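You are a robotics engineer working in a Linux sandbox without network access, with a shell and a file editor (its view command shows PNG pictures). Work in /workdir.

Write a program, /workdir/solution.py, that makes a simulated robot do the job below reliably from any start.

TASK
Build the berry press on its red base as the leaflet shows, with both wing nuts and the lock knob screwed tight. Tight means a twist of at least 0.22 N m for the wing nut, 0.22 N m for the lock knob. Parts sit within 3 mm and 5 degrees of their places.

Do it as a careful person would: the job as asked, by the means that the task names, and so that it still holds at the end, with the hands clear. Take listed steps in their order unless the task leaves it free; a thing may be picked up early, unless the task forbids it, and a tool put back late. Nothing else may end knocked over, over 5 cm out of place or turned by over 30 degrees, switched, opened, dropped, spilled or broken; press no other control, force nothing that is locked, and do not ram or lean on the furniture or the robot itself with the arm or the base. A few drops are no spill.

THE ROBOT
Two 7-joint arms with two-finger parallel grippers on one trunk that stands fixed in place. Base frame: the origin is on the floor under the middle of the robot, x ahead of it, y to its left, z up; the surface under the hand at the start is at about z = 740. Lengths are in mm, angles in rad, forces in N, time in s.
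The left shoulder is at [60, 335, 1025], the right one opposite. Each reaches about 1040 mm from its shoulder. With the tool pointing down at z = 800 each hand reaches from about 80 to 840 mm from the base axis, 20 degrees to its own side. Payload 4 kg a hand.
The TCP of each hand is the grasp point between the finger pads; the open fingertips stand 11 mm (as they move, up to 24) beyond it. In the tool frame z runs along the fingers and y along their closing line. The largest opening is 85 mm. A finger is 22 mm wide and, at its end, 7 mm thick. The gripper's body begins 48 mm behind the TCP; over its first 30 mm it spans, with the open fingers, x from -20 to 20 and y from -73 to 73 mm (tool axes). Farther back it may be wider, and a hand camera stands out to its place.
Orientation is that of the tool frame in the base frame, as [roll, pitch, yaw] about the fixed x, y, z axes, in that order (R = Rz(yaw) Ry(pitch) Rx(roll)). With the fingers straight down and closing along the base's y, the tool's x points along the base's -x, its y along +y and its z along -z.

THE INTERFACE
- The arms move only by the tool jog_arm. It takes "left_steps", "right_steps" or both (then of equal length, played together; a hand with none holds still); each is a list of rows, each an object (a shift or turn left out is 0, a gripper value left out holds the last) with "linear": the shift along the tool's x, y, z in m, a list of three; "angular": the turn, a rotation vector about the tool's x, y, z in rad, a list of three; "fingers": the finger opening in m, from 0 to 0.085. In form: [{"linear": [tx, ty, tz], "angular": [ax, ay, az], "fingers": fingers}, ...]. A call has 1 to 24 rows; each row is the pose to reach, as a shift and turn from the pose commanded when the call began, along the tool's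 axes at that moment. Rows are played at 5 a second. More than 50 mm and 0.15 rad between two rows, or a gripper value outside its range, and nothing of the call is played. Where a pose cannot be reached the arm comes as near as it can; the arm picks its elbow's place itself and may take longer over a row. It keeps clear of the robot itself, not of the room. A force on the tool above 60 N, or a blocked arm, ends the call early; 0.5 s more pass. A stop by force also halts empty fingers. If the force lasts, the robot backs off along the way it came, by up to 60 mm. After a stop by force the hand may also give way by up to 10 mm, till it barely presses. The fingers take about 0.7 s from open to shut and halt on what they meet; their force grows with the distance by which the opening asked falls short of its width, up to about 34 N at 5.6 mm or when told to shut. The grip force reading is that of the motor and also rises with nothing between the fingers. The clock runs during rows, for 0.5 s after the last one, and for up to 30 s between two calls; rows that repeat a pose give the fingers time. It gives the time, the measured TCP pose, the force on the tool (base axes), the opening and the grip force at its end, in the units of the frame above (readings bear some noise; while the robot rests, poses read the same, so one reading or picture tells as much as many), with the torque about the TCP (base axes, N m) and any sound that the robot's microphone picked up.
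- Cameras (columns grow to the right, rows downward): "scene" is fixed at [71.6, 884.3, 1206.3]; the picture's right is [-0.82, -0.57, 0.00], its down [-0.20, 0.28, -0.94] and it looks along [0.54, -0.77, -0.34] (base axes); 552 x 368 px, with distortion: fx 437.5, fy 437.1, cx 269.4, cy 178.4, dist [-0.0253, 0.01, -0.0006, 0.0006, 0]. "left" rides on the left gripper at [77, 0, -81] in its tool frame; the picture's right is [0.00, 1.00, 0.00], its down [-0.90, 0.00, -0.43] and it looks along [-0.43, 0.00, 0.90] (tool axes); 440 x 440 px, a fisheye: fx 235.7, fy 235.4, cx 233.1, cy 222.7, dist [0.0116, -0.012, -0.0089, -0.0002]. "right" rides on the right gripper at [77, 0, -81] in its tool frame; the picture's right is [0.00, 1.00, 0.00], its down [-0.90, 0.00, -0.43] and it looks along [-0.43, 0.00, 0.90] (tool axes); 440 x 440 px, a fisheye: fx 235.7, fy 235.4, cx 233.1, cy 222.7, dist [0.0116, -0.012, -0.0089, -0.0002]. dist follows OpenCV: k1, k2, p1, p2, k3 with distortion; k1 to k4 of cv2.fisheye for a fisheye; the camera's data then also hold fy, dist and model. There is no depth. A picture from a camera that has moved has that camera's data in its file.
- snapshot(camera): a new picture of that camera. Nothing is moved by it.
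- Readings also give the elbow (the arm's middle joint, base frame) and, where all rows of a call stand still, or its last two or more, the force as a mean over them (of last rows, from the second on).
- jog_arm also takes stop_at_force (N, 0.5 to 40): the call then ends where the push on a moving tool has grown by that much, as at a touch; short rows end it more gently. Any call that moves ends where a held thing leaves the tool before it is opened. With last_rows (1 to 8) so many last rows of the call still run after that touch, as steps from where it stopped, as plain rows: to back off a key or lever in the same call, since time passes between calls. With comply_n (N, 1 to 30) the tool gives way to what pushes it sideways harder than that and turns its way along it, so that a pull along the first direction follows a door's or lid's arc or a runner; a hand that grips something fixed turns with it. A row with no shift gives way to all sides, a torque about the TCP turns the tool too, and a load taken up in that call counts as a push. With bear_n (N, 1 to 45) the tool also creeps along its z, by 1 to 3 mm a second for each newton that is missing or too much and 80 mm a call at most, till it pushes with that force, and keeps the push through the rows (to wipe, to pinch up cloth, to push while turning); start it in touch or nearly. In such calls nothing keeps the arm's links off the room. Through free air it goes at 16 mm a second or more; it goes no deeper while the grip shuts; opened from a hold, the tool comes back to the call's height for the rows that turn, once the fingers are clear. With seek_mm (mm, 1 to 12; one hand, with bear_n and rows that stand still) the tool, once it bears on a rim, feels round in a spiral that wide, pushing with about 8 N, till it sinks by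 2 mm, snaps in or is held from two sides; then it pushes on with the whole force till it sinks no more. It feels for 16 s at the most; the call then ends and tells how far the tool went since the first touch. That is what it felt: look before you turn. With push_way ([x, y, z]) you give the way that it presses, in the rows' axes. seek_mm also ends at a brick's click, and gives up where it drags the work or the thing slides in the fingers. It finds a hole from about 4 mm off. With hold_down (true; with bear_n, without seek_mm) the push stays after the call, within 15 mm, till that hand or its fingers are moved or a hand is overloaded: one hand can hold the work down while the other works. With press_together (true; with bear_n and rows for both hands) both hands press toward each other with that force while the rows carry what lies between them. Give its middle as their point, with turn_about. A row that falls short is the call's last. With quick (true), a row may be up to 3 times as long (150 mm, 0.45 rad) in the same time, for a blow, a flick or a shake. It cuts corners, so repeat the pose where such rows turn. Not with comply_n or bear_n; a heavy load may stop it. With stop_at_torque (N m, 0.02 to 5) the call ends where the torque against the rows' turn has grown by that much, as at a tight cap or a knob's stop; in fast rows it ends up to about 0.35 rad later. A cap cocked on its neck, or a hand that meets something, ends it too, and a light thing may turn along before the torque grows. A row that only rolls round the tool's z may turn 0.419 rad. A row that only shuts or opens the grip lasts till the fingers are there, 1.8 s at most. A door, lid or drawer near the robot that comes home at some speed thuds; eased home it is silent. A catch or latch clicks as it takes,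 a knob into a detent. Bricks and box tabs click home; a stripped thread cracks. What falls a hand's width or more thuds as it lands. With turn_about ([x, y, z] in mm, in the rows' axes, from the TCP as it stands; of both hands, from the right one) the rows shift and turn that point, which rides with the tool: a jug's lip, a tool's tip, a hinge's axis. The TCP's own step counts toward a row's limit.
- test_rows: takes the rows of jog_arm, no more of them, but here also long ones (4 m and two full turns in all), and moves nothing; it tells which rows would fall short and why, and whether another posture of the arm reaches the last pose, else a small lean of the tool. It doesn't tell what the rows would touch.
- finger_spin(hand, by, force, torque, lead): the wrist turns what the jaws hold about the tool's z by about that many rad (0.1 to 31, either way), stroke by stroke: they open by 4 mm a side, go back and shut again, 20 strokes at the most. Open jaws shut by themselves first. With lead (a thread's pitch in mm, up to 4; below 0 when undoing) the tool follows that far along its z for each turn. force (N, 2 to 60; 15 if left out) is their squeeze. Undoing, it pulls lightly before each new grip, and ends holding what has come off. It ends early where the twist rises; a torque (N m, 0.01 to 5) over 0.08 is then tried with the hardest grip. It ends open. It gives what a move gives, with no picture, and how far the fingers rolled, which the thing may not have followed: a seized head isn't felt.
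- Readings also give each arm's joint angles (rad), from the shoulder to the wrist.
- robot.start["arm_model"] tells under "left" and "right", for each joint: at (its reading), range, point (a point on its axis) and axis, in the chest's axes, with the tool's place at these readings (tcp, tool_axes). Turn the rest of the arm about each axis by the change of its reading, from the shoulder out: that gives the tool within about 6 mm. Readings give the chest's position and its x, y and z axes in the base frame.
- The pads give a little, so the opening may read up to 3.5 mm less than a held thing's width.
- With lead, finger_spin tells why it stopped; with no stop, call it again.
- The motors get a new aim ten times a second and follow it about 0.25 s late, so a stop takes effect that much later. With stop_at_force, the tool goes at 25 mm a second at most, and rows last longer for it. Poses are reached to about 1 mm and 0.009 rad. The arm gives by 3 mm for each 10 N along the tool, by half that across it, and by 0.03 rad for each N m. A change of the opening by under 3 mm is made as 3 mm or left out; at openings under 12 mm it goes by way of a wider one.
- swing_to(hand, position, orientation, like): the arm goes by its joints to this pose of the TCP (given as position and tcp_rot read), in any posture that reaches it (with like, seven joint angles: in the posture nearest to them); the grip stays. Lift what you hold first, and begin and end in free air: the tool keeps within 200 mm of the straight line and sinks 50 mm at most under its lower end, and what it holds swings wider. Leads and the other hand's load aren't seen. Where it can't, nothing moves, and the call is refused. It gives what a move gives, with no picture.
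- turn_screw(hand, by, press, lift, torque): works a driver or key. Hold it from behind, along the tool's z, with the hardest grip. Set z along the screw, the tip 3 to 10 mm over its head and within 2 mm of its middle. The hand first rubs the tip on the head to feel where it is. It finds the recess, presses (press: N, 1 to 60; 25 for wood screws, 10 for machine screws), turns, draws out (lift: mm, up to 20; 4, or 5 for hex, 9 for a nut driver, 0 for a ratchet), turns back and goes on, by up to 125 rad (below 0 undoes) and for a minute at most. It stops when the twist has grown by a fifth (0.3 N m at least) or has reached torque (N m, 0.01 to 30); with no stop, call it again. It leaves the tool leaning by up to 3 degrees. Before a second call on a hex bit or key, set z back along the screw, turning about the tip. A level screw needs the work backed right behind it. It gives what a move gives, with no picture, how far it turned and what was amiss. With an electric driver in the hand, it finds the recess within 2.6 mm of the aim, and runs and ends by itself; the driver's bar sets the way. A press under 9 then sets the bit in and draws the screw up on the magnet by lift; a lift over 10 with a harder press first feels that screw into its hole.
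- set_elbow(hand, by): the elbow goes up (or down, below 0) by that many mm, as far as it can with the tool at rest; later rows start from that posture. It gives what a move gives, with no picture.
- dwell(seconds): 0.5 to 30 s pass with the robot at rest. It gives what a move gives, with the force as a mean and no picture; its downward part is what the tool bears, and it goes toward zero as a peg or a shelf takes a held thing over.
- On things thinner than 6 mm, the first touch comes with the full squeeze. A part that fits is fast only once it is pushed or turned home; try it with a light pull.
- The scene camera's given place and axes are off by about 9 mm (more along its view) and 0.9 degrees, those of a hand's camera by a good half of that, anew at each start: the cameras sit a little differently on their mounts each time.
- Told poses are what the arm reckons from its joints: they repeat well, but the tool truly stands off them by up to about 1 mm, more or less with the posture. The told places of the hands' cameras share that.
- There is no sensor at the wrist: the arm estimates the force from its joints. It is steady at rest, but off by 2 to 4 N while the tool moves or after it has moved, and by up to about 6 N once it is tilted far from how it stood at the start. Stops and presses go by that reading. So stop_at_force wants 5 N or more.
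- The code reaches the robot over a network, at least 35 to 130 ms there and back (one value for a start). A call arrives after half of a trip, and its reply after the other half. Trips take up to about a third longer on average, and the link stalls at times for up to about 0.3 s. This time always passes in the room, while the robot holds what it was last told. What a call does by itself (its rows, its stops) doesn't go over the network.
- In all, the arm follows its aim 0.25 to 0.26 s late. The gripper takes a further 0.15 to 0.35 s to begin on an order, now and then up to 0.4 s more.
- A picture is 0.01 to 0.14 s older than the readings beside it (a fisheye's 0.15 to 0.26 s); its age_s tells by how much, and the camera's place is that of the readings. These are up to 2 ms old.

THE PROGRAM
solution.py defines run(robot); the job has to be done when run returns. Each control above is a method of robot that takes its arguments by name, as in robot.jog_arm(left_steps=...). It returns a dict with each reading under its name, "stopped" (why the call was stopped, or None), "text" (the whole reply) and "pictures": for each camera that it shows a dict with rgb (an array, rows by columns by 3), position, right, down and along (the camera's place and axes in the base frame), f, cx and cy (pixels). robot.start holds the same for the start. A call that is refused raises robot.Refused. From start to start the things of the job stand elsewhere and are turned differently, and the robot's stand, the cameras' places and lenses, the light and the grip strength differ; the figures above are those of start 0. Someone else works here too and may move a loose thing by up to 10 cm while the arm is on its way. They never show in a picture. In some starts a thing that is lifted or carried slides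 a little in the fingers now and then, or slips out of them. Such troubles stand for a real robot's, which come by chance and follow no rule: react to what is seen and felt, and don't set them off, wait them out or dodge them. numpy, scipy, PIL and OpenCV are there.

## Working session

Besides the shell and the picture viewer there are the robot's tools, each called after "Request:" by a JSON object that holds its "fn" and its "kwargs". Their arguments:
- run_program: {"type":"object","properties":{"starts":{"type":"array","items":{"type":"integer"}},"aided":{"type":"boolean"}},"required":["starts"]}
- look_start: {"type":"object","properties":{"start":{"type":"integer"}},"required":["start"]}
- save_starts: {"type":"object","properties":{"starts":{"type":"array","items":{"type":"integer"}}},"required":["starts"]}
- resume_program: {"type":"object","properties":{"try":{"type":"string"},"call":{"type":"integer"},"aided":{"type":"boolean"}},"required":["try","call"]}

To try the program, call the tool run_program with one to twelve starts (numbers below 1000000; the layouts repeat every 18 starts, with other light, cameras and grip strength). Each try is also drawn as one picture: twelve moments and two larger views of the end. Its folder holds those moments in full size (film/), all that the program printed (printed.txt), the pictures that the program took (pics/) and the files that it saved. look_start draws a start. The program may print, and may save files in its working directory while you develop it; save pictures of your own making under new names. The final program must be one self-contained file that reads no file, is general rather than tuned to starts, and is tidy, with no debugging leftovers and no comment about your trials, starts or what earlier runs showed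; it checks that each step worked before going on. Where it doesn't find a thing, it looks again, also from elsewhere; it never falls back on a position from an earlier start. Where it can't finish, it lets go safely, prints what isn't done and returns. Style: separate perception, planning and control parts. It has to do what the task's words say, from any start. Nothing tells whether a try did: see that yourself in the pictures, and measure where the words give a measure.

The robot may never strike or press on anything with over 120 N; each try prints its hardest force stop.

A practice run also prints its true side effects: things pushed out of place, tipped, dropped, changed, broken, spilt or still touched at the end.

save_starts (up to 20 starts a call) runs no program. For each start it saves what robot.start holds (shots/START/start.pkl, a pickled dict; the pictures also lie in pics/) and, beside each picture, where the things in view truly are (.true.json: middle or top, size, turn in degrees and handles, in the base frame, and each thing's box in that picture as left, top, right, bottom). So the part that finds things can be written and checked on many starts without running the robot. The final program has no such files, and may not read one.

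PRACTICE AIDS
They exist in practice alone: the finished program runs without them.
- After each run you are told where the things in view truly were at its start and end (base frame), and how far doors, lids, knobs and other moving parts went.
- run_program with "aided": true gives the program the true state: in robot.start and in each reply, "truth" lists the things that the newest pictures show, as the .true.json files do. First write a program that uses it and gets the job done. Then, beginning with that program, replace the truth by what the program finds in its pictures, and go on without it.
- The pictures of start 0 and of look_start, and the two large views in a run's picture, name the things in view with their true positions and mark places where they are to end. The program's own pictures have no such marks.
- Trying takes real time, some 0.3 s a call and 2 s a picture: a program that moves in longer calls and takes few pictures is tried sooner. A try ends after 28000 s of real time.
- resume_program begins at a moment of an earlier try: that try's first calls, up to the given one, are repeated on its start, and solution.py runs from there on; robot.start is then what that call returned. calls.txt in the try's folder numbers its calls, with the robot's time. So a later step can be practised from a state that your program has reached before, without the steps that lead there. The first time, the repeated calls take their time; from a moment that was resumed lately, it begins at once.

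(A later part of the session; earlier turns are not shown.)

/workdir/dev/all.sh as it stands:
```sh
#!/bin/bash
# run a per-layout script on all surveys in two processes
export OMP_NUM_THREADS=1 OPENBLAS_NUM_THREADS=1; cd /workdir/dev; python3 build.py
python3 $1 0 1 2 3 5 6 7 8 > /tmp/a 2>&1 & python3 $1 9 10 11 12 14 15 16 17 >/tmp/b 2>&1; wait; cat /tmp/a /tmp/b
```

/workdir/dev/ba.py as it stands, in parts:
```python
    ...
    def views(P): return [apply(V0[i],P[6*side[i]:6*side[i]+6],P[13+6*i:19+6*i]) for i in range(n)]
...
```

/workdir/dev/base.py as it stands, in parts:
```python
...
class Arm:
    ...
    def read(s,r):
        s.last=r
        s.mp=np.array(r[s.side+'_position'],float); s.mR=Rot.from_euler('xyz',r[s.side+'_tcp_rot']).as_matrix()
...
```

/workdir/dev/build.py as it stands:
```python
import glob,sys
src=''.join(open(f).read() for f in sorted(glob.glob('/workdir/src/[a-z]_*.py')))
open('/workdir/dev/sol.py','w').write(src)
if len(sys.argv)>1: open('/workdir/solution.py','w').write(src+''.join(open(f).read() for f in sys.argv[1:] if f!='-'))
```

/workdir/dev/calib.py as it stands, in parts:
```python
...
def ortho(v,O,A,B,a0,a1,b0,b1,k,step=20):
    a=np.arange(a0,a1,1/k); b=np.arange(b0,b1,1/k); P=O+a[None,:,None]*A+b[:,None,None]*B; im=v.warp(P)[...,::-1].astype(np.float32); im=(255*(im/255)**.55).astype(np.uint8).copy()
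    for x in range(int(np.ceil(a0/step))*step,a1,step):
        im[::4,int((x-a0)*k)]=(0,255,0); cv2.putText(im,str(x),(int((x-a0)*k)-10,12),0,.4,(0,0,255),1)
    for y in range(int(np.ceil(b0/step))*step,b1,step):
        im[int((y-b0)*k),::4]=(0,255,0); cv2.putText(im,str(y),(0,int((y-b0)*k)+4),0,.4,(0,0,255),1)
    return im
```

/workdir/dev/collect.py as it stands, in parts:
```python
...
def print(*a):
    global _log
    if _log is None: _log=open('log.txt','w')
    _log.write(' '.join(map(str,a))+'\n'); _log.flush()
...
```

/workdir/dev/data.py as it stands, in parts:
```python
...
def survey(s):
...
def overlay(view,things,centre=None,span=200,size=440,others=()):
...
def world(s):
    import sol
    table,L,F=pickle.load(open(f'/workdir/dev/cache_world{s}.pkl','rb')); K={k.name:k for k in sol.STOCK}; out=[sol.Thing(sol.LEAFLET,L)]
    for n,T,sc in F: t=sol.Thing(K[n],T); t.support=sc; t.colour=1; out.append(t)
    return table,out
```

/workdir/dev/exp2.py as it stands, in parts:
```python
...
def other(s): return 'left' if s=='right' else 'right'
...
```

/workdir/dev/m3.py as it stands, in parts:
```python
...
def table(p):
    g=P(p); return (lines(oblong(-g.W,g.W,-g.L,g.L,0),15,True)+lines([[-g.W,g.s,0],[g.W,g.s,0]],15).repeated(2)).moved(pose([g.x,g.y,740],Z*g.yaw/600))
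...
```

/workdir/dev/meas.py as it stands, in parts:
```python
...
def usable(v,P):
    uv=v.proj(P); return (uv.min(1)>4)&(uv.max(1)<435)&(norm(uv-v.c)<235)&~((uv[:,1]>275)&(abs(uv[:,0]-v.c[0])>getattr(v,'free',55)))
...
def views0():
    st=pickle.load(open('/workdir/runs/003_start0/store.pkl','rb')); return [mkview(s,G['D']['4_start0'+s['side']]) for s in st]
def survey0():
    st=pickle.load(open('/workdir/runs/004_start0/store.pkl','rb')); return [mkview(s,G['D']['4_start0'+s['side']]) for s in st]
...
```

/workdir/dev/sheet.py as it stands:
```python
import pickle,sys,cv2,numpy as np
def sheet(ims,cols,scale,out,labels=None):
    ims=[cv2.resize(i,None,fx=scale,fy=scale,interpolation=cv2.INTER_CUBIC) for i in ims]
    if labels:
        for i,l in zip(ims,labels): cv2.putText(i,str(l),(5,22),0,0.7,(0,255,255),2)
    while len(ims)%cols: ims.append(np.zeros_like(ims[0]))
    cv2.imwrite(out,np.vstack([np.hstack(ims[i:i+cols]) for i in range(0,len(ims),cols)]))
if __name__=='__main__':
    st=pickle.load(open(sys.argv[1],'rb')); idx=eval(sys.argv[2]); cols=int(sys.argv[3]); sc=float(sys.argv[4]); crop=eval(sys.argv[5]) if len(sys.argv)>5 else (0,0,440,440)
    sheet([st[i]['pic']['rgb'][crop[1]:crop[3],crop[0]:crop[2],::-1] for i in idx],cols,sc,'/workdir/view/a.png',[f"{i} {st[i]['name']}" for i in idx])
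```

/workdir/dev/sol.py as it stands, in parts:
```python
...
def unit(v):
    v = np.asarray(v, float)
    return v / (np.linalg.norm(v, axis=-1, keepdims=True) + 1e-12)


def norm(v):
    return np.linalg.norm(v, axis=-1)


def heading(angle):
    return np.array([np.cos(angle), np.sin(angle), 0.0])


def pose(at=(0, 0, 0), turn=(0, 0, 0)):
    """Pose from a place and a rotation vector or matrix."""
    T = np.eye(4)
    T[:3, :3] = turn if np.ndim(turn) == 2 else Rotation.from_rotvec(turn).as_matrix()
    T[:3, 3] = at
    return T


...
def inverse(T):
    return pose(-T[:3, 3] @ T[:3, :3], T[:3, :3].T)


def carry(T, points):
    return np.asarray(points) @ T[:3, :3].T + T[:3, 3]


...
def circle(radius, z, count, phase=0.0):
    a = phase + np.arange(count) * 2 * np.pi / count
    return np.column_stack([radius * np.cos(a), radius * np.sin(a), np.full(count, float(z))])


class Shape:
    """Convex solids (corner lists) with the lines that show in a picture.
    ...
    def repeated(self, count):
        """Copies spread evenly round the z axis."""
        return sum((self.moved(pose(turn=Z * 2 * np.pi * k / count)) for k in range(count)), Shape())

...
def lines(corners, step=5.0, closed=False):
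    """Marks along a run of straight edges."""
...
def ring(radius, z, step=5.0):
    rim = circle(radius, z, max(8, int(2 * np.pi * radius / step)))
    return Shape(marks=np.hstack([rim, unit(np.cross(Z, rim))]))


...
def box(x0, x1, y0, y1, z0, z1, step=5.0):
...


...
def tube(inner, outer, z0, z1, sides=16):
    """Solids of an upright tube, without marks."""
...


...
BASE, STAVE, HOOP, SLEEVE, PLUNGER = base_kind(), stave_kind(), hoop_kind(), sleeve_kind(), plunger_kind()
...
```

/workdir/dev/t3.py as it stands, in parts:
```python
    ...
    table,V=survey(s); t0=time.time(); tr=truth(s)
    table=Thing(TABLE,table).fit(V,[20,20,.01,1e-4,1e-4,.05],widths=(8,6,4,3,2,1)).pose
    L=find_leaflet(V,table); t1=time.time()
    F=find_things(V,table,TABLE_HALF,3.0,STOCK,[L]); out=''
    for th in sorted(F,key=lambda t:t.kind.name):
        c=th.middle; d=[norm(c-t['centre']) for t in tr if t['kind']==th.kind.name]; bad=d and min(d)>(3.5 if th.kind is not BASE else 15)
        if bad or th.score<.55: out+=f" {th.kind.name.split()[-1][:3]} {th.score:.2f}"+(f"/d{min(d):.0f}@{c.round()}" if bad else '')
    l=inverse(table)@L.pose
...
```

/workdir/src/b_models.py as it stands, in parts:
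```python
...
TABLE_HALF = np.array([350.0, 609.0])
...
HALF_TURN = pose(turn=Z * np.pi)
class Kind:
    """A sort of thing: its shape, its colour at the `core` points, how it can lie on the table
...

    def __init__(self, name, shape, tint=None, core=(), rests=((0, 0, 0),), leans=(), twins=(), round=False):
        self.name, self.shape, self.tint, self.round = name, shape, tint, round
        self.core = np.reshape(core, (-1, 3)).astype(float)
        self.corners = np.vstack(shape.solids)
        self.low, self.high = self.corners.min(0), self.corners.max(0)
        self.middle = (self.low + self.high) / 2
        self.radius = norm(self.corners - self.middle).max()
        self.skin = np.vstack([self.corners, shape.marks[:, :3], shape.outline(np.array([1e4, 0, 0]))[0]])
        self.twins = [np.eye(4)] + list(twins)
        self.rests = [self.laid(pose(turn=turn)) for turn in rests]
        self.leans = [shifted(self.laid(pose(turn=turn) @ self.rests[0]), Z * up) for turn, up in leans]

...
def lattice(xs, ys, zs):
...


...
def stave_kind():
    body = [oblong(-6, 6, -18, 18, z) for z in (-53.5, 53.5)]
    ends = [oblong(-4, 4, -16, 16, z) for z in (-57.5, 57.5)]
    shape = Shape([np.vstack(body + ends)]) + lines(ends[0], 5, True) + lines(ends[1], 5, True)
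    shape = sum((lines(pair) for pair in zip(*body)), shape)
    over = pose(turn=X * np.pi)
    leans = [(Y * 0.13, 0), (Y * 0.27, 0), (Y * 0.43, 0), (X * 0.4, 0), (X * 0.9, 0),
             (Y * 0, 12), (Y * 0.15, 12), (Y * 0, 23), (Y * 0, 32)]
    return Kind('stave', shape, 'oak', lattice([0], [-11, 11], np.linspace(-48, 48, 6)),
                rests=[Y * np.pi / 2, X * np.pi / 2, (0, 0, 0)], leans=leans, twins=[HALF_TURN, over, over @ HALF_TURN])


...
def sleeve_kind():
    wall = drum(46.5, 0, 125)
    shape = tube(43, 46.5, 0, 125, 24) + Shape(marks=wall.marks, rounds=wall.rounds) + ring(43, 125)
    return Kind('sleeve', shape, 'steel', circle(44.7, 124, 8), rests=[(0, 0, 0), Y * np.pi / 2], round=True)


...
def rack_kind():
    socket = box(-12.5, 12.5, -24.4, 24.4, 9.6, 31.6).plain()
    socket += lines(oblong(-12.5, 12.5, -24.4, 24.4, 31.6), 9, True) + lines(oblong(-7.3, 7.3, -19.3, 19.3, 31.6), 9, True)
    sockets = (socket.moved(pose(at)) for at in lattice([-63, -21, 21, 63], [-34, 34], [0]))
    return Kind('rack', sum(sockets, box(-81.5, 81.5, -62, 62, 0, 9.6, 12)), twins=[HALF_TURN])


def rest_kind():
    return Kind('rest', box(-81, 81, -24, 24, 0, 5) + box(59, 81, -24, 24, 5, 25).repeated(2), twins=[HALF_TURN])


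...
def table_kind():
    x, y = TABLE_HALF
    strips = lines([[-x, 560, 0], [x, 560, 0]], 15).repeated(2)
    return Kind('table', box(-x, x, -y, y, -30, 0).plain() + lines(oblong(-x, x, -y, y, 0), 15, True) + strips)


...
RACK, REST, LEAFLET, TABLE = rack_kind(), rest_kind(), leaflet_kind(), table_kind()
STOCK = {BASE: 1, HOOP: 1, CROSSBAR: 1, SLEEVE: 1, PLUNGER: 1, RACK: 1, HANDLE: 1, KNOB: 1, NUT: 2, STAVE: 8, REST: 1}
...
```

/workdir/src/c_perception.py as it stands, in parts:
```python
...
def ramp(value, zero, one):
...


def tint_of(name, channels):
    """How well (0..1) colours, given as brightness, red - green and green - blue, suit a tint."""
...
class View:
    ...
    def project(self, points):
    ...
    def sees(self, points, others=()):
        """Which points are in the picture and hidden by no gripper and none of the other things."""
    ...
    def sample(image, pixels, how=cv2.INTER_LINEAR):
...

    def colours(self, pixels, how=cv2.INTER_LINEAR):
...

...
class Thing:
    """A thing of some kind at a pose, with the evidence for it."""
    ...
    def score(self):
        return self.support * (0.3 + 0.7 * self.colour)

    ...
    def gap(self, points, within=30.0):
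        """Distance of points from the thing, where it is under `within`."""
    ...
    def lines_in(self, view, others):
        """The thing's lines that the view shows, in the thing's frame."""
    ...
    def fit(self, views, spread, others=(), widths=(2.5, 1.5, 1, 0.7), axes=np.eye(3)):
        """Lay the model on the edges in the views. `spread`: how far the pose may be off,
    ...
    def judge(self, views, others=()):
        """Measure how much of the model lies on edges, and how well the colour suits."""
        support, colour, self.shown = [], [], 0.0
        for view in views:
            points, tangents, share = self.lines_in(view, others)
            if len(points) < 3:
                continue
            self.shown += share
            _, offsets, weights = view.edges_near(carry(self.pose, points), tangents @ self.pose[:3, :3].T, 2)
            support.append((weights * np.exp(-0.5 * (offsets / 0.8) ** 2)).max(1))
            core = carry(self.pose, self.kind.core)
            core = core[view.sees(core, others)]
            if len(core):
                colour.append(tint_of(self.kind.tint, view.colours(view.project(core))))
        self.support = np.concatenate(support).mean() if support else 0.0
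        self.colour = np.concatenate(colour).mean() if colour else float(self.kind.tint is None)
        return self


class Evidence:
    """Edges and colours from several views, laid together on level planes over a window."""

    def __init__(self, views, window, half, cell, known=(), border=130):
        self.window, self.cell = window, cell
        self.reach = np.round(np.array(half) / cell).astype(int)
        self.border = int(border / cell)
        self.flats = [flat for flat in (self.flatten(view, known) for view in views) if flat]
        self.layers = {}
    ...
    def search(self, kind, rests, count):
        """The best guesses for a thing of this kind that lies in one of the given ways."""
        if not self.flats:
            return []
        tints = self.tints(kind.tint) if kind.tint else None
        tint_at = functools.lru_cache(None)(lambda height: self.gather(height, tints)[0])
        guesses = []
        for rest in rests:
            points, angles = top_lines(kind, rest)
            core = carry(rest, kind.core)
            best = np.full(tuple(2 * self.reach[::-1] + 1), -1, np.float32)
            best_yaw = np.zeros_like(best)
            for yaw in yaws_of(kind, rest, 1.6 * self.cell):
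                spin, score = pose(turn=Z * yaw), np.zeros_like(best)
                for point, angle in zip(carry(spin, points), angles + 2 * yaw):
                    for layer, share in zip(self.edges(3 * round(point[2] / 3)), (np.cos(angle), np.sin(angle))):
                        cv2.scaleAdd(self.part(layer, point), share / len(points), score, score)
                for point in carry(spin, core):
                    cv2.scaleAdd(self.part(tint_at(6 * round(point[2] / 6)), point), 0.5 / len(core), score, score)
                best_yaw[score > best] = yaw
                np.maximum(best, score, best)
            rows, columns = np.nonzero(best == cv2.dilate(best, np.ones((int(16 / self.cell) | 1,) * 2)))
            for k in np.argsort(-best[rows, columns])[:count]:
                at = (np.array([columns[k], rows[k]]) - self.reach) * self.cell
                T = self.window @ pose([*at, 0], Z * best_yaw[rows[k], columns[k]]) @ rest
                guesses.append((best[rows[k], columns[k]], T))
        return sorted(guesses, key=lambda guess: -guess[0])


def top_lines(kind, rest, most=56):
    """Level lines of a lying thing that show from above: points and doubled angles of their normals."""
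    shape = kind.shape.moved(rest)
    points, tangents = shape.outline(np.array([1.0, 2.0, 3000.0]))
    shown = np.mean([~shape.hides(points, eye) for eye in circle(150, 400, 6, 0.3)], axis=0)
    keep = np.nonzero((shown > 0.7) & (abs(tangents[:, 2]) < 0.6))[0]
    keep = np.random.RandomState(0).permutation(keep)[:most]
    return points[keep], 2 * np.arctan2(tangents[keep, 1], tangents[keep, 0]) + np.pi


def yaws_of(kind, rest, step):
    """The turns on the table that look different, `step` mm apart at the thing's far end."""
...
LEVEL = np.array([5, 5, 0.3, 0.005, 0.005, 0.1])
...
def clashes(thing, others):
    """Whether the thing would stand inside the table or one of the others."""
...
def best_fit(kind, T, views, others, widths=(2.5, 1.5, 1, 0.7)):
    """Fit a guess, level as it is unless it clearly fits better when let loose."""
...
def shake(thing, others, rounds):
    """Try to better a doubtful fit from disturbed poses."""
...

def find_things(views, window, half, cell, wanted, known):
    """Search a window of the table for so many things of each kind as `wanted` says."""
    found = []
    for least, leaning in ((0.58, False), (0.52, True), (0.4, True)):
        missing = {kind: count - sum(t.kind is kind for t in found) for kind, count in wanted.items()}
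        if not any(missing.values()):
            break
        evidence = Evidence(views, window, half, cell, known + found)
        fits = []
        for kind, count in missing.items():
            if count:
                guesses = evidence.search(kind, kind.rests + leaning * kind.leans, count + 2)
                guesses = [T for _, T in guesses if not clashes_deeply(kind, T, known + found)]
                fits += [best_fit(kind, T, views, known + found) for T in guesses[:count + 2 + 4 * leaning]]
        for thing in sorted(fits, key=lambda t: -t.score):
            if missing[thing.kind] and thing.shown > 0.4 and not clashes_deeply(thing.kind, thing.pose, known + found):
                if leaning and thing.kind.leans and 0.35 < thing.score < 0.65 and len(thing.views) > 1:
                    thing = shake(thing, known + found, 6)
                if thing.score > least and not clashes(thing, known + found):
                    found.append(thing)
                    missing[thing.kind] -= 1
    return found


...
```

View /workdir/view/a.png

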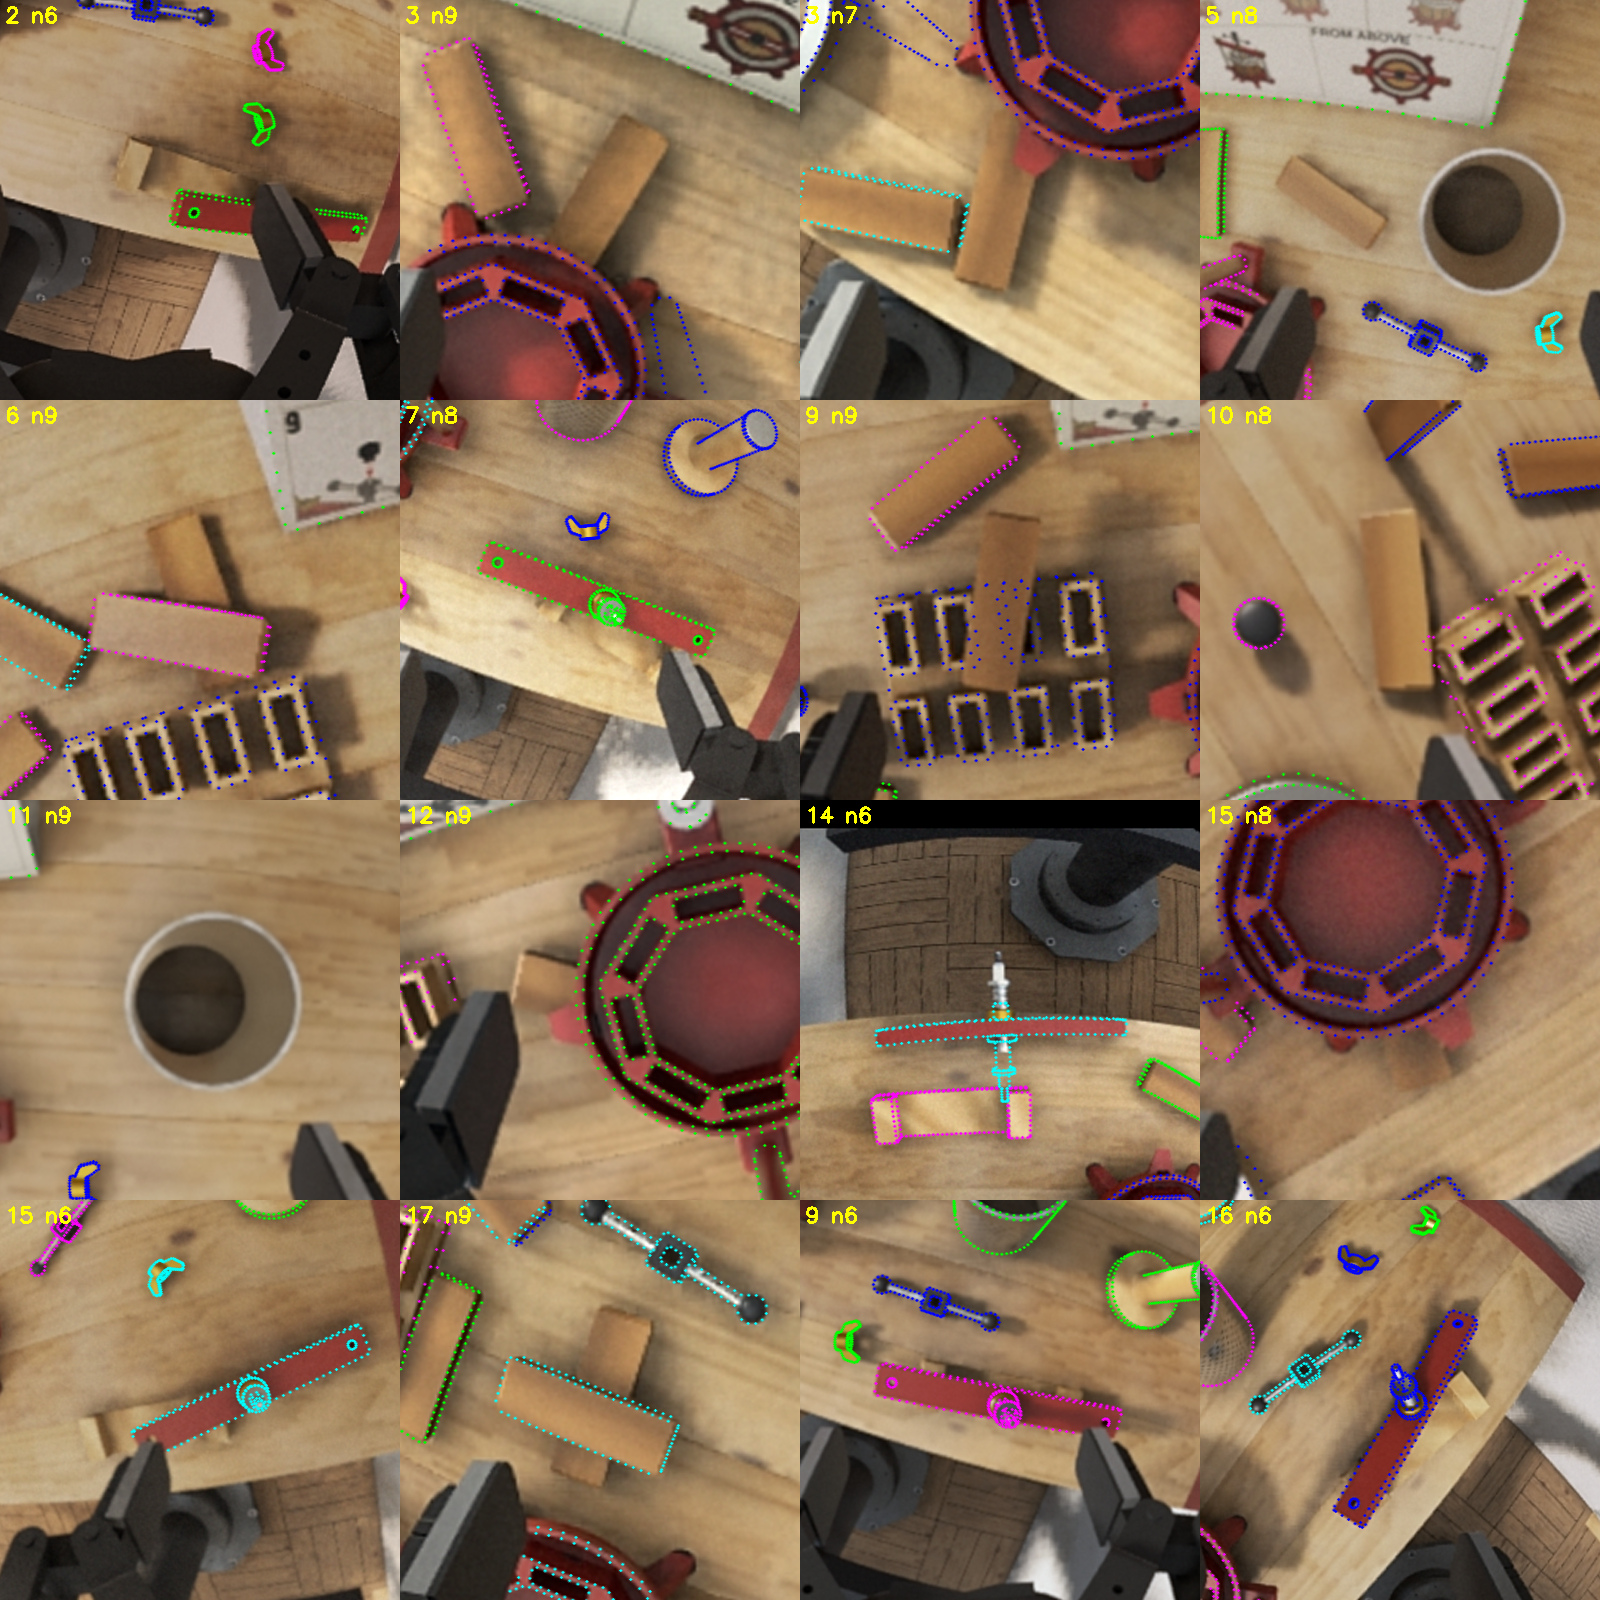

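```bash
cd /workdir; python3 - <<'E'
p='/workdir/src/b_models.py'; s=open(p).read()
s=s.replace('''    shape = tube(43, 46.5, 0, 125, 24) + Shape(marks=wall.marks, rounds=wall.rounds) + ring(43, 125)
    return Kind('sleeve', shape, 'steel', circle(44.7, 124, 8), rests''','''    shape = tube(43, 46.5, 0, 125, 24) + Shape(marks=wall.marks, rounds=wall.rounds) + ring(43, 125) + ring(43, 0)
    return Kind('sleeve', shape, None, np.vstack([circle(44.7, z, 6) for z in (5, 120)]), rests''')
s=s.replace('''    shape = sum((lines(pair) for pair in zip(*body)), shape)
''','''    shape = sum((lines(pair) for pair in zip(*body)), shape + lines(body[0], 7, True) + lines(body[1], 7, True))
''')
s=s.replace("box(-81.5, 81.5, -62, 62, 0, 9.6, 12)), twins","box(-81.5, 81.5, -62, 62, 0, 9.6, 12)), None,\n                lattice([-70, 0, 70], [-50, 0, 50], [5]), twins")
s=s.replace("    return Kind('rest', box(-81, 81, -24, 24, 0, 5) + box(59, 81, -24, 24, 5, 25).repeated(2), twins=[HALF_TURN])","    shape = box(-81, 81, -24, 24, 0, 5) + box(59, 81, -24, 24, 5, 25).repeated(2)\n    return Kind('rest', shape, None, lattice([-70, -25, 25, 70], [-18, 18], [3]), twins=[HALF_TURN])")
s=s.replace("+ strips)","+ strips, None, [0, 0, -9])")
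s=s.replace("def __init__(self, name, shape, tint=None, core=(), rests","def __init__(self, name, shape, tint, core, rests")
open(p,'w').write(s)

p='/workdir/src/c_perception.py'; s=open(p).read()
a=s.index('class Evidence:'); b=s.index('def top_lines')
s=s[:a]+'''class Flat:
    """A view cast on the table top, in cells of a window: colours, edge directions, their weight,
    and the height up to which known things cover each cell."""

    def __init__(self, view, window, cell, low, high, known):
        self.eye, self.low, self.cell = carry(inverse(window), view.eye) / cell, low, cell
        x, y = np.meshgrid(np.arange(low[0], high[0]), np.arange(low[1], high[1]))
        points = carry(window, np.dstack([x, y, 0 * x]) * cell)
        blurred = cv2.GaussianBlur(view.channels, (0, 0), max(0.4 * view.focal[0] / self.eye[2], 0.4))
        self.colours = view.sample(blurred, view.project(points))
        coarse = points[::4, ::4]
        seen = view.sees(coarse.reshape(-1, 3)).reshape(coarse.shape[:2])
        seen = ndimage.binary_erosion(seen).repeat(4, 0).repeat(4, 1)[:len(x), :len(x.T)]
        self.weight = (seen * (self.eye[2] * cell / norm(points - view.eye)) ** 3).astype(np.float32)
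        dx, dy = (cv2.Sobel(self.colours, cv2.CV_32F, *d, scale=1 / 8) for d in ((1, 0), (0, 1)))
        xx, yy, xy = (dx * dx).sum(2), (dy * dy).sum(2), (dx * dy).sum(2)
        strength = 1 / (xx + yy + 0.15 * (self.colours[..., 0] + 15))
        self.cover = np.zeros(x.shape, np.float32)
        solids = []
        for thing in known:
            T = inverse(window) @ thing.pose
            spots, tangents, _ = thing.lines_in(view, ())
            cv2.polylines(strength, self.cast(carry(T, spots[:, None] + tangents[:, None] * [[-5], [5]])), False, 0, 2)
            solids += [carry(T, solid) for solid in thing.kind.shape.solids]
        for solid in sorted(solids, key=lambda solid: solid[:, 2].max()):
            cv2.fillConvexPoly(self.cover, cv2.convexHull(self.cast(solid)), solid[:, 2].max())
        self.edges = np.dstack([(xx - yy) * strength, 2 * xy * strength])

    def cast(self, points):
        points = points / self.cell
        scale = self.eye[2] / np.maximum(self.eye[2] - points[..., 2:], 0.2 * self.eye[2])
        return np.round(self.eye[:2] + (points[..., :2] - self.eye[:2]) * scale - self.low).astype(np.int32)

    def tint(self, name):
        """How well each cell suits a tint; oak is told by being deeper in colour than the wood around it."""
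        suits = tint_of(name, self.colours)
        if name == 'oak':
            depth = (self.colours[..., 1] + self.colours[..., 2]) / (self.colours[..., 0] + 12)
            around = cv2.blur(np.dstack([depth * suits, suits]) * self.weight[..., None], (int(90 / self.cell),) * 2)
            suits = suits * ramp(depth - around[..., 0] / (around[..., 1] + 1e-6), -0.01, 0.06)
        return suits[..., None]

    def lifted(self, image, height, size):
        """The weighted image, and its weight, as it lies on a level plane at this height."""
        weight = (self.weight * (self.cover < height + 4))[..., None]
        scale = self.eye[2] / max(self.eye[2] - height / self.cell, 1)
        origin = self.eye[:2] - (size // 2 + self.eye[:2]) * scale - self.low
        return cv2.warpAffine(np.dstack([image * weight, weight]), np.c_[np.eye(2) * scale, origin], tuple(size),
                              flags=cv2.INTER_LINEAR | cv2.WARP_INVERSE_MAP)


class Evidence:
    """Edges and colours from several views, laid together on level planes over a window."""

    def __init__(self, views, window, half, cell, known=(), border=130):
        self.window, self.cell = window, cell
        self.reach, self.border = np.round(np.array(half) / cell).astype(int), int(border / cell)
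        self.flats, self.layers = [], {}
        edge = self.reach + self.border
        for view in views:
            eye = carry(inverse(window), view.eye) / cell
            low = np.maximum(np.minimum(-edge, -1.5 * edge - 0.5 * eye[:2]), eye[:2] - 2 * eye[2])
            high = np.minimum(np.maximum(edge, 1.5 * edge - 0.5 * eye[:2]), eye[:2] + 2 * eye[2])
            if (high - low).min() > 10:
                self.flats.append(Flat(view, window, cell, low, high, known))

    def gather(self, images, height):
        """The mean of the views' images at a height over the table, and how well that is seen."""
        size = 2 * (self.reach + self.border) + 1
        total = sum(flat.lifted(image, height, size) for flat, image in zip(self.flats, images))
        return cv2.split(total / (total[..., -1:] + 0.1))

    def edges(self, height):
        height = 3 * round(height / 3)
        if height not in self.layers:
            self.layers[height] = self.gather([flat.edges for flat in self.flats], height)
        return self.layers[height]

    def add(self, total, layer, offset, share):
        x, y = round(offset[0] / self.cell) + self.border, round(offset[1] / self.cell) + self.border
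        cv2.scaleAdd(layer[y:y + total.shape[0], x:x + total.shape[1]], share, total, total)

    def search(self, kind, rests, count):
        """The best guesses for a thing of this kind that lies in one of the given ways."""
        if not self.flats:
            return []
        tints = kind.tint and [flat.tint(kind.tint) for flat in self.flats]
        tint_at = functools.lru_cache(None)(lambda height: self.gather(tints, height)[0])
        guesses = []
        for rest in rests:
            points, angles = top_lines(kind, rest)
            core = carry(rest, kind.core)
            best = np.full(tuple(2 * self.reach[::-1] + 1), -1, np.float32)
            best_yaw = np.zeros_like(best)
            for yaw in yaws_of(kind, rest, 1.6 * self.cell):
                spin, score, seen = pose(turn=Z * yaw), np.zeros_like(best), np.full_like(best, 0.25)
                for k, (point, angle) in enumerate(zip(carry(spin, points).tolist(), angles + 2 * yaw)):
                    cos, sin, shown = self.edges(point[2])
                    self.add(score, cos, point, np.cos(angle) / len(points))
                    self.add(score, sin, point, np.sin(angle) / len(points))
                    if k % 3 == 0:
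                        self.add(seen, shown, point, 3 / len(points))
                for point in carry(spin, core).tolist() if tints else ():
                    self.add(score, tint_at(6 * round(point[2] / 6 + 0.4)), point, 0.4 / len(core))
                score /= seen
                best_yaw[score > best] = yaw
                np.maximum(best, score, best)
            rows, columns = np.nonzero(best == cv2.dilate(best, np.ones((int(16 / self.cell) | 1,) * 2)))
            for k in np.argsort(-best[rows, columns])[:count]:
                at = (np.array([columns[k], rows[k]]) - self.reach) * self.cell
                T = self.window @ pose([*at, 0], Z * best_yaw[rows[k], columns[k]]) @ rest
                guesses.append((best[rows[k], columns[k]], T))
        return [T for _, T in sorted(guesses, key=lambda guess: -guess[0])]


'''+s[b:]
s=s.replace("if len(core):\n                colour","if len(core) and self.kind.tint:\n                colour")
a=s.index('def find_things'); 
s=s[:a]+'''def plausible(kind, T, table, others):
    """Whether a guess has its weight over the table and is not for the most part inside another thing."""
    core = carry(T, kind.core)
    on_table = (abs(carry(inverse(table.pose), core.mean(0))[:2]) < TABLE_HALF).all()
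    return on_table and not any((other.gap(core) < 0).mean() > 0.3 for other in others)


def find_things(views, window, half, cell, wanted, table, known):
    """Search a window of the table for so many things of each kind as `wanted` says."""
    found = []
    for least, leaning in ((0.56, False), (0.52, True), (0.42, True)):
        missing = {kind: count - sum(t.kind is kind for t in found) for kind, count in wanted.items()}
        if not any(missing.values()):
            break
        evidence = Evidence(views, window, half, cell, [table] + known + found)
        fits = []
        for kind, count in missing.items():
            if count:
                guesses = evidence.search(kind, kind.rests + leaning * kind.leans, count + 3)
                guesses = [T for T in guesses if plausible(kind, T, table, known + found)]
                fits += [best_fit(kind, T, views, known + found) for T in guesses[:count + 2 + 5 * leaning]]
        for thing in sorted(fits, key=lambda t: -t.score):
            if missing[thing.kind] and thing.shown > 0.4 and plausible(thing.kind, thing.pose, table, known + found):
                if leaning and thing.kind.leans and 0.35 < thing.score < 0.62 and len(thing.views) > 1:
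                    thing = shake(thing, known + found, 6)
                if thing.score > least and not clashes(thing, known + found):
                    found.append(thing)
                    missing[thing.kind] -= 1
    return found


def find_leaflet(views, table):
    evidence = Evidence(views, table.pose, TABLE_HALF - [60, 200], 6.0, border=270)
    fits = [Thing(LEAFLET, T).fit(views, LEVEL * [4, 4, 9, 4, 4, 1], widths=(6, 4, 3, 2, 1))
            for T in evidence.search(LEAFLET, LEAFLET.rests, 5)]
    return max(fits, key=lambda thing: thing.score)
'''
open(p,'w').write(s)
p='/workdir/dev/t3.py'; s=open(p).read()
s=s.replace("table=Thing(TABLE,table).fit(V,[20,20,.01,1e-4,1e-4,.05],widths=(8,6,4,3,2,1)).pose","TB=Thing(TABLE,table).fit(V,[20,20,.01,1e-4,1e-4,.05],widths=(8,6,4,3,2,1)); table=TB.pose\n    V=[v for v in V if sum(w.side==v.side for w in V)>2]").replace("find_leaflet(V,table)","find_leaflet(V,TB)").replace("TABLE_HALF,3.0,STOCK,[L]","TABLE_HALF+25,3.0,STOCK,TB,[L]").replace("th.score<.55","th.score<.5")
open(p,'w').write(s)
E
dev/all.sh t3.py
```

```text
0 14s n=19 leaf 0.71 [130. -26. -15.]  sta 0.53/d271@[1089.  202.  798.] MISS ('stave', [660.0, 478.0, 797.0])
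1 21s n=19 leaf 0.77 [129. -33. -15.]  
2 21s n=18 leaf 0.70 [105.  72. -14.]  sta 0.66/d493@[1091.  -30.  749.] MISS ('stave', [489.0, 454.0, 746.0]) rest
3 21s n=17 leaf 0.83 [ 96.  60. -15.]  sta 0.82/d283@[1093.  159.  768.] MISS ('stave', [740.0, -47.0, 746.0]) ('stave', [487.0, -27.0, 746.0]) rest
5 25s n=15 leaf 0.36 [-347.  320.  -16.]  MISS ('stave', [583.0, 330.0, 760.0]) ('stave', [618.0, 182.0, 746.0]) ('hoop', [497.0, 269.0, 751.0]) rest
6 24s n=18 leaf 0.67 [123. -35. -14.]  sta 0.54/d29@[525. 162. 760.] sta 0.80/d499@[1093. -263.  778.] MISS ('stave', [623.0, 320.0, 797.0]) ('stave', [830.0, 160.0, 746.0]) ('stave', [813.0, 179.0, 758.0])
7 14s n=18 leaf 0.88 [117.  39. -14.]  sta 0.59/d337@[1090.  278.  798.] MISS ('stave', [743.0, 228.0, 751.0]) rest
8 20s n=14 leaf 0.74 [119.  11. -15.]  MISS ('stave', [480.0, 499.0, 746.0]) ('stave', [672.0, 331.0, 797.0]) ('stave', [672.0, 241.0, 746.0]) ('stave', [488.0, 424.0, 797.0]) rest
9 19s n=14 leaf 0.69 [126.  -3. -14.]  MISS ('stave', [577.0, 547.0, 746.0]) ('stave', [653.0, 400.0, 797.0]) ('stave', [757.0, 279.0, 778.0]) rest lock knob
10 19s n=19 leaf 0.73 [107. 105. -14.]  kno 0.49 sta 0.63/d270@[1014. -667.  758.] MISS ('stave', [774.0, -272.0, 751.0])
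11 23s n=17 leaf 0.77 [119.  76. -14.]  MISS ('stave', [786.0, 231.0, 768.0]) ('stave', [657.0, 319.0, 752.0])
12 8s n=19 leaf 0.74 [104.  -0. -14.]  sta 0.59/d473@[1093.  -63.  798.] MISS ('stave', [712.0, 212.0, 746.0])
14 14s n=19 leaf 0.65 [108. -32. -14.]  
15 25s n=16 leaf 0.80 [134.  65. -15.]  kno 0.48 sta 0.50 MISS ('stave', [556.0, 41.0, 746.0]) ('stave', [729.0, 182.0, 797.0]) rest
16 22s n=18 leaf 0.84 [110. -82. -15.]  MISS rest
17 23s n=18 leaf 0.68 [128. -23. -13.]  sta 0.58/d281@[1084.  149.  806.] MISS ('stave', [648.0, 372.0, 753.0]) rest
```

```bash
cd /workdir; python3 - <<'E'
p='/workdir/src/c_perception.py'; s=open(p).read()
s=s.replace("spin, score, seen = pose(turn=Z * yaw), np.zeros_like(best), np.full_like(best, 0.25)","spin, score = pose(turn=Z * yaw), np.zeros_like(best)")
s=s.replace("self.add(seen, shown, point, 3 / len(points))","self.add(score, shown, point, -0.6 / len(points))")
s=s.replace("                score /= seen\n","")
s=s.replace("tints = kind.tint and [flat.tint(kind.tint) for flat in self.flats]","tints = kind.tint and [flat.tint(kind.tint) - 0.4 for flat in self.flats]")
s=s.replace("return self.support * (0.3 + 0.7 * self.colour)","return self.support * (0.3 + 0.7 * self.colour) * min(1, 0.6 + self.shown)")
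s=s.replace("self.shown += share","self.shown += share / len(views)").replace("thing.shown > 0.4","thing.shown > 0.1")
s=s.replace("Evidence(views, table.pose, TABLE_HALF - [60, 200], 6.0, border=270)","Evidence(views, table.pose, TABLE_HALF - [100, 250], 5.0, border=270)")
open(p,'w').write(s)
p='/workdir/dev/t3.py'; s=open(p).read()
s=s.replace("find_things(V,table,TABLE_HALF+25,","find_things(V,table@pose([-70,0,0]),TABLE_HALF+[-45,25],")
open(p,'w').write(s)
p='/workdir/dev/data.py'; s=open(p).read()
s=s.replace("t.colour=1;","t.colour=t.shown=1;")
open(p,'w').write(s)
E
dev/all.sh t3.py
```

```text
0 10s n=19 leaf 0.71 [130. -26. -15.]  
1 16s n=19 leaf 0.77 [129. -33. -15.]  
2 12s n=18 leaf 0.70 [105.  72. -14.]  MISS rest
3 23s n=16 leaf 0.83 [ 96.  60. -15.]  MISS ('stave', [740.0, -47.0, 746.0]) ('stave', [487.0, -27.0, 746.0]) rest
5 20s n=18 leaf 0.70 [ 97. -48. -15.]  sta 0.68/d4@[695. 173. 747.] MISS rest
6 24s n=19 leaf 0.67 [123. -35. -14.]  
7 25s n=18 leaf 0.88 [117.  39. -14.]  MISS rest
8 10s n=19 leaf 0.74 [119.  11. -15.]  
9 19s n=19 leaf 0.69 [126.  -3. -14.]  
10 22s n=19 leaf 0.73 [107. 105. -14.]  kno 0.49 sta 0.49 
11 15s n=19 leaf 0.77 [119.  76. -14.]  
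12 16s n=19 leaf 0.74 [104.  -0. -14.]  
14 12s n=19 leaf 0.65 [108. -32. -14.]  
15 27s n=17 leaf 0.80 [134.  65. -15.]  kno 0.48 MISS ('stave', [556.0, 41.0, 746.0]) ('stave', [729.0, 182.0, 797.0])
16 19s n=18 leaf 0.84 [110. -82. -15.]  MISS rest
17 25s n=19 leaf 0.68 [128. -23. -14.]  
```

```bash
cd /workdir/dev; cat > t6.py <<'E'
from data import *
from sol import *
from sheet import sheet
ims=[]
for a in sys.argv[1:]:
    s,c=a.split(':'); s=int(s); c=np.array(eval(c),float); table,V=survey(s); table,F=world(s); TB=Thing(TABLE,table)
    W=pose([c[0],c[1],740]); E=Evidence(V,W,[40,40],3.,[TB]+F); g=E.search(STAVE,STAVE.rests+STAVE.leans,2)
    R=[(best_fit(STAVE,T,V,F),i) for i,T in enumerate(g[:8])]
    print(s,[(i,round(t.support,2),round(t.colour,2),round(t.shown,2),round(norm(t.middle-c)),plausible(STAVE,t.pose,TB,F),clashes(t,F)) for t,i in R])
    t=min(R,key=lambda r:norm(r[0].middle-c))[0]
    ims+=[overlay(v,[t],c,220,330,F) for v in t.views[:5]]
sheet(ims,5,1,'../view/a.png')
E
python3 t6.py 3:740,-47,746 3:487,-27,746 15:556,41,746 15:729,182,797 | sed 's/np.float[0-9]*//g;s/np.True_/T/g;s/np.False_/F/g'
```

```text
3 [(0, (0.73), (1.0), (0.59), 1, True, True), (1, (0.74), (1.0), (0.58), 1, True, True), (2, (0.74), (1.0), (0.58), 1, True, True), (3, (0.57), (1.0), (0.56), 2, True, True), (4, (0.74), (1.0), (0.58), 1, True, True), (5, (0.55), (0.98), (0.73), 18, True, True), (6, (0.38), (1.0), (0.39), 30, True, True), (7, (0.74), (1.0), (0.58), 1, True, True)]
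3 [(0, (0.63), (0.99), (0.82), 1, True, True), (1, (0.64), (0.99), (0.82), 1, True, True), (2, (0.44), (0.98), (0.82), 9, True, True), (3, (0.64), (0.99), (0.82), 1, True, True), (4, (0.64), (0.99), (0.82), 1, True, True), (5, (0.36), (0.98), (0.83), 13, True, True), (6, (0.54), (1.0), (0.75), 2, True, True), (7, (0.64), (0.99), (0.82), 1, True, True)]
15 [(0, (0.21), (0.77), (0.53), 39, True, True), (1, (0.25), (0.86), (0.3), 33, True, True), (2, (0.37), 0.0, (0.13), 40, True, True), (3, (0.24), (0.86), (0.5), 37, True, True), (4, (0.25), (1.0), (0.33), 25, True, True), (5, (0.21), (0.87), (0.45), 37, True, True), (6, (0.42), (1.0), (0.09), 31, True, True), (7, (0.45), (0.95), (0.36), 4, True, False)]
15 [(0, (0.51), (1.0), (1.0), 1, True, False), (1, (0.19), (1.0), (0.86), 57, False, True), (2, (0.23), (1.0), (0.95), 47, True, False), (3, (0.2), (1.0), (0.84), 58, False, True), (4, (0.2), (1.0), (0.89), 65, False, True), (5, (0.29), (1.0), (0.86), 46, True, True), (6, (0.25), (1.0), (0.85), 63, True, True), (7, (0.31), (1.0), (0.85), 38, True, True)]
```

View /workdir/view/a.png

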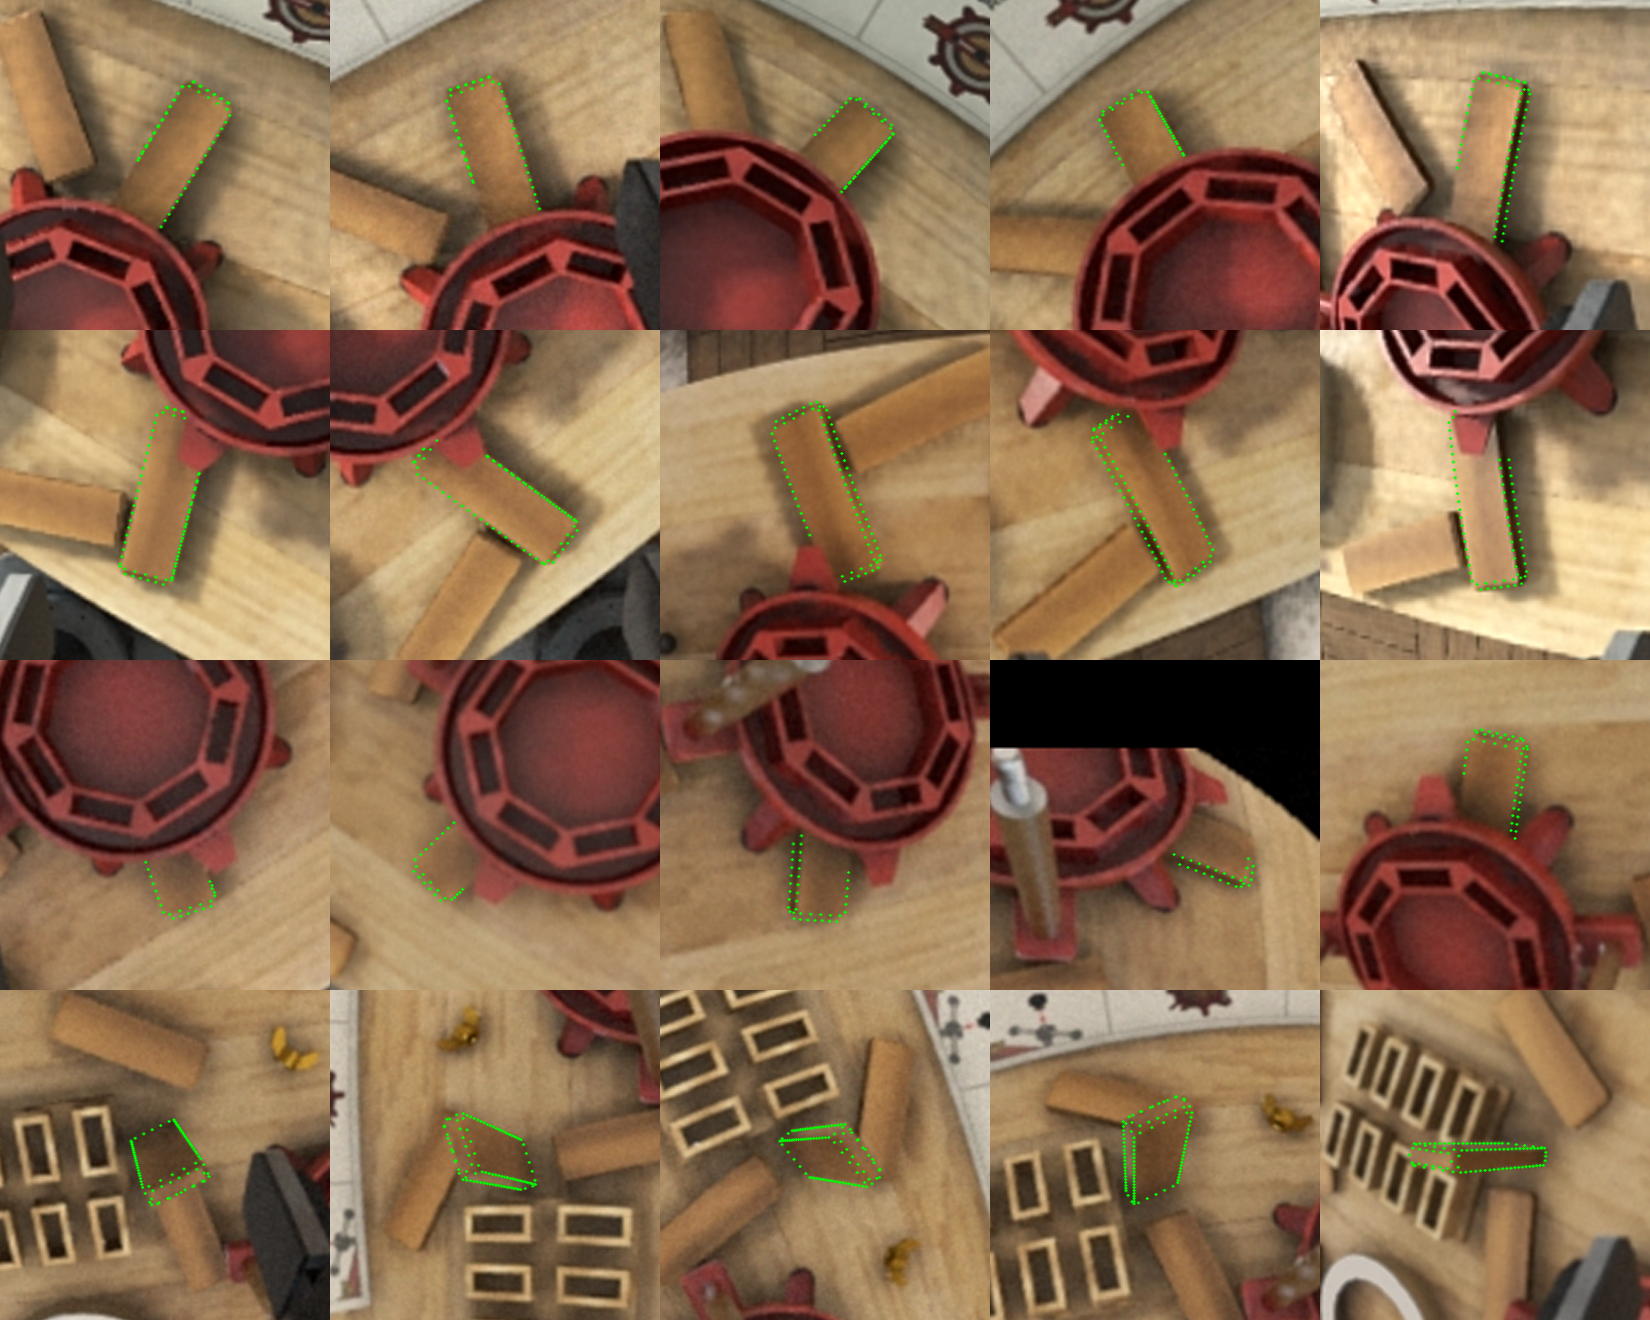

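```bash
cd /workdir/dev; cat > t7.py <<'E'
from data import *
from sol import *
s=3;c=np.array([740,-47,746.]); table,V=survey(s); table,F=world(s); TB=Thing(TABLE,table)
W=pose([c[0],c[1],740]); E=Evidence(V,W,[40,40],3.,[TB]+F); g=E.search(STAVE,STAVE.rests,2); t=best_fit(STAVE,g[0],V,F)
for o in F:
    if clashes(t,[o]):
        print(o.kind.name); P=carry(o.pose,o.kind.skin); print(o.kind.skin[t.gap(P)<-3]); P=carry(t.pose,t.kind.skin); print(carry(inverse(o.pose),P[o.gap(P)<-3])[:5])
print(BASE.rests[0],BASE.low,BASE.high)
E
python3 t7.py
```

```text
base
[]
[[-70.66 -74.32  10.93]
 [-66.53 -71.34  10.99]
 [-62.39 -68.37  11.04]
 [-58.25 -65.4   11.1 ]
 [-54.11 -62.43  11.15]]
[[1. 0. 0. 0.]
 [0. 1. 0. 0.]
 [0. 0. 1. 0.]
 [0. 0. 0. 1.]] [-122. -111.    0.] [122. 111. 218.]
```

```bash
cd /workdir/dev; cat > t8.py <<'E'
import sys; sys.path.insert(0,'/workdir/dev')
from calib import *
V=views0()+survey0(); O=np.array([630.3,12.8,740]); y=np.radians(-88.4); ims=[]
for k in range(4):
    d=heading(y+np.pi/4+k*np.pi/2); n=np.cross(Z,d); P=O+d*90+Z*15
    c=[(abs(unit(v.o-P)@n)/norm(v.o-P)**.5,i) for i,v in enumerate(V) if usable(v,P[None])[0] and (v.o-P)@d>-20]
    for _,i in sorted(c)[-1:]: ims.append(ortho(V[i],O,d,Z,40,130,-20,70,4.4,10)[::-1])
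a=np.hstack(ims); ims=[]
for i,z in((0,4),(1,4),(2,4),(3,38)):
    ims.append(cv2.resize(ortho(V[i],O+Z*z,heading(y),heading(y+np.pi/2),-130,130,-130,130,2),(a.shape[1]//4,)*2))
cv2.imwrite('/workdir/view/a.png',np.vstack([a,np.hstack(ims)]))
E
python3 t8.py
```

```text
(no output)
```

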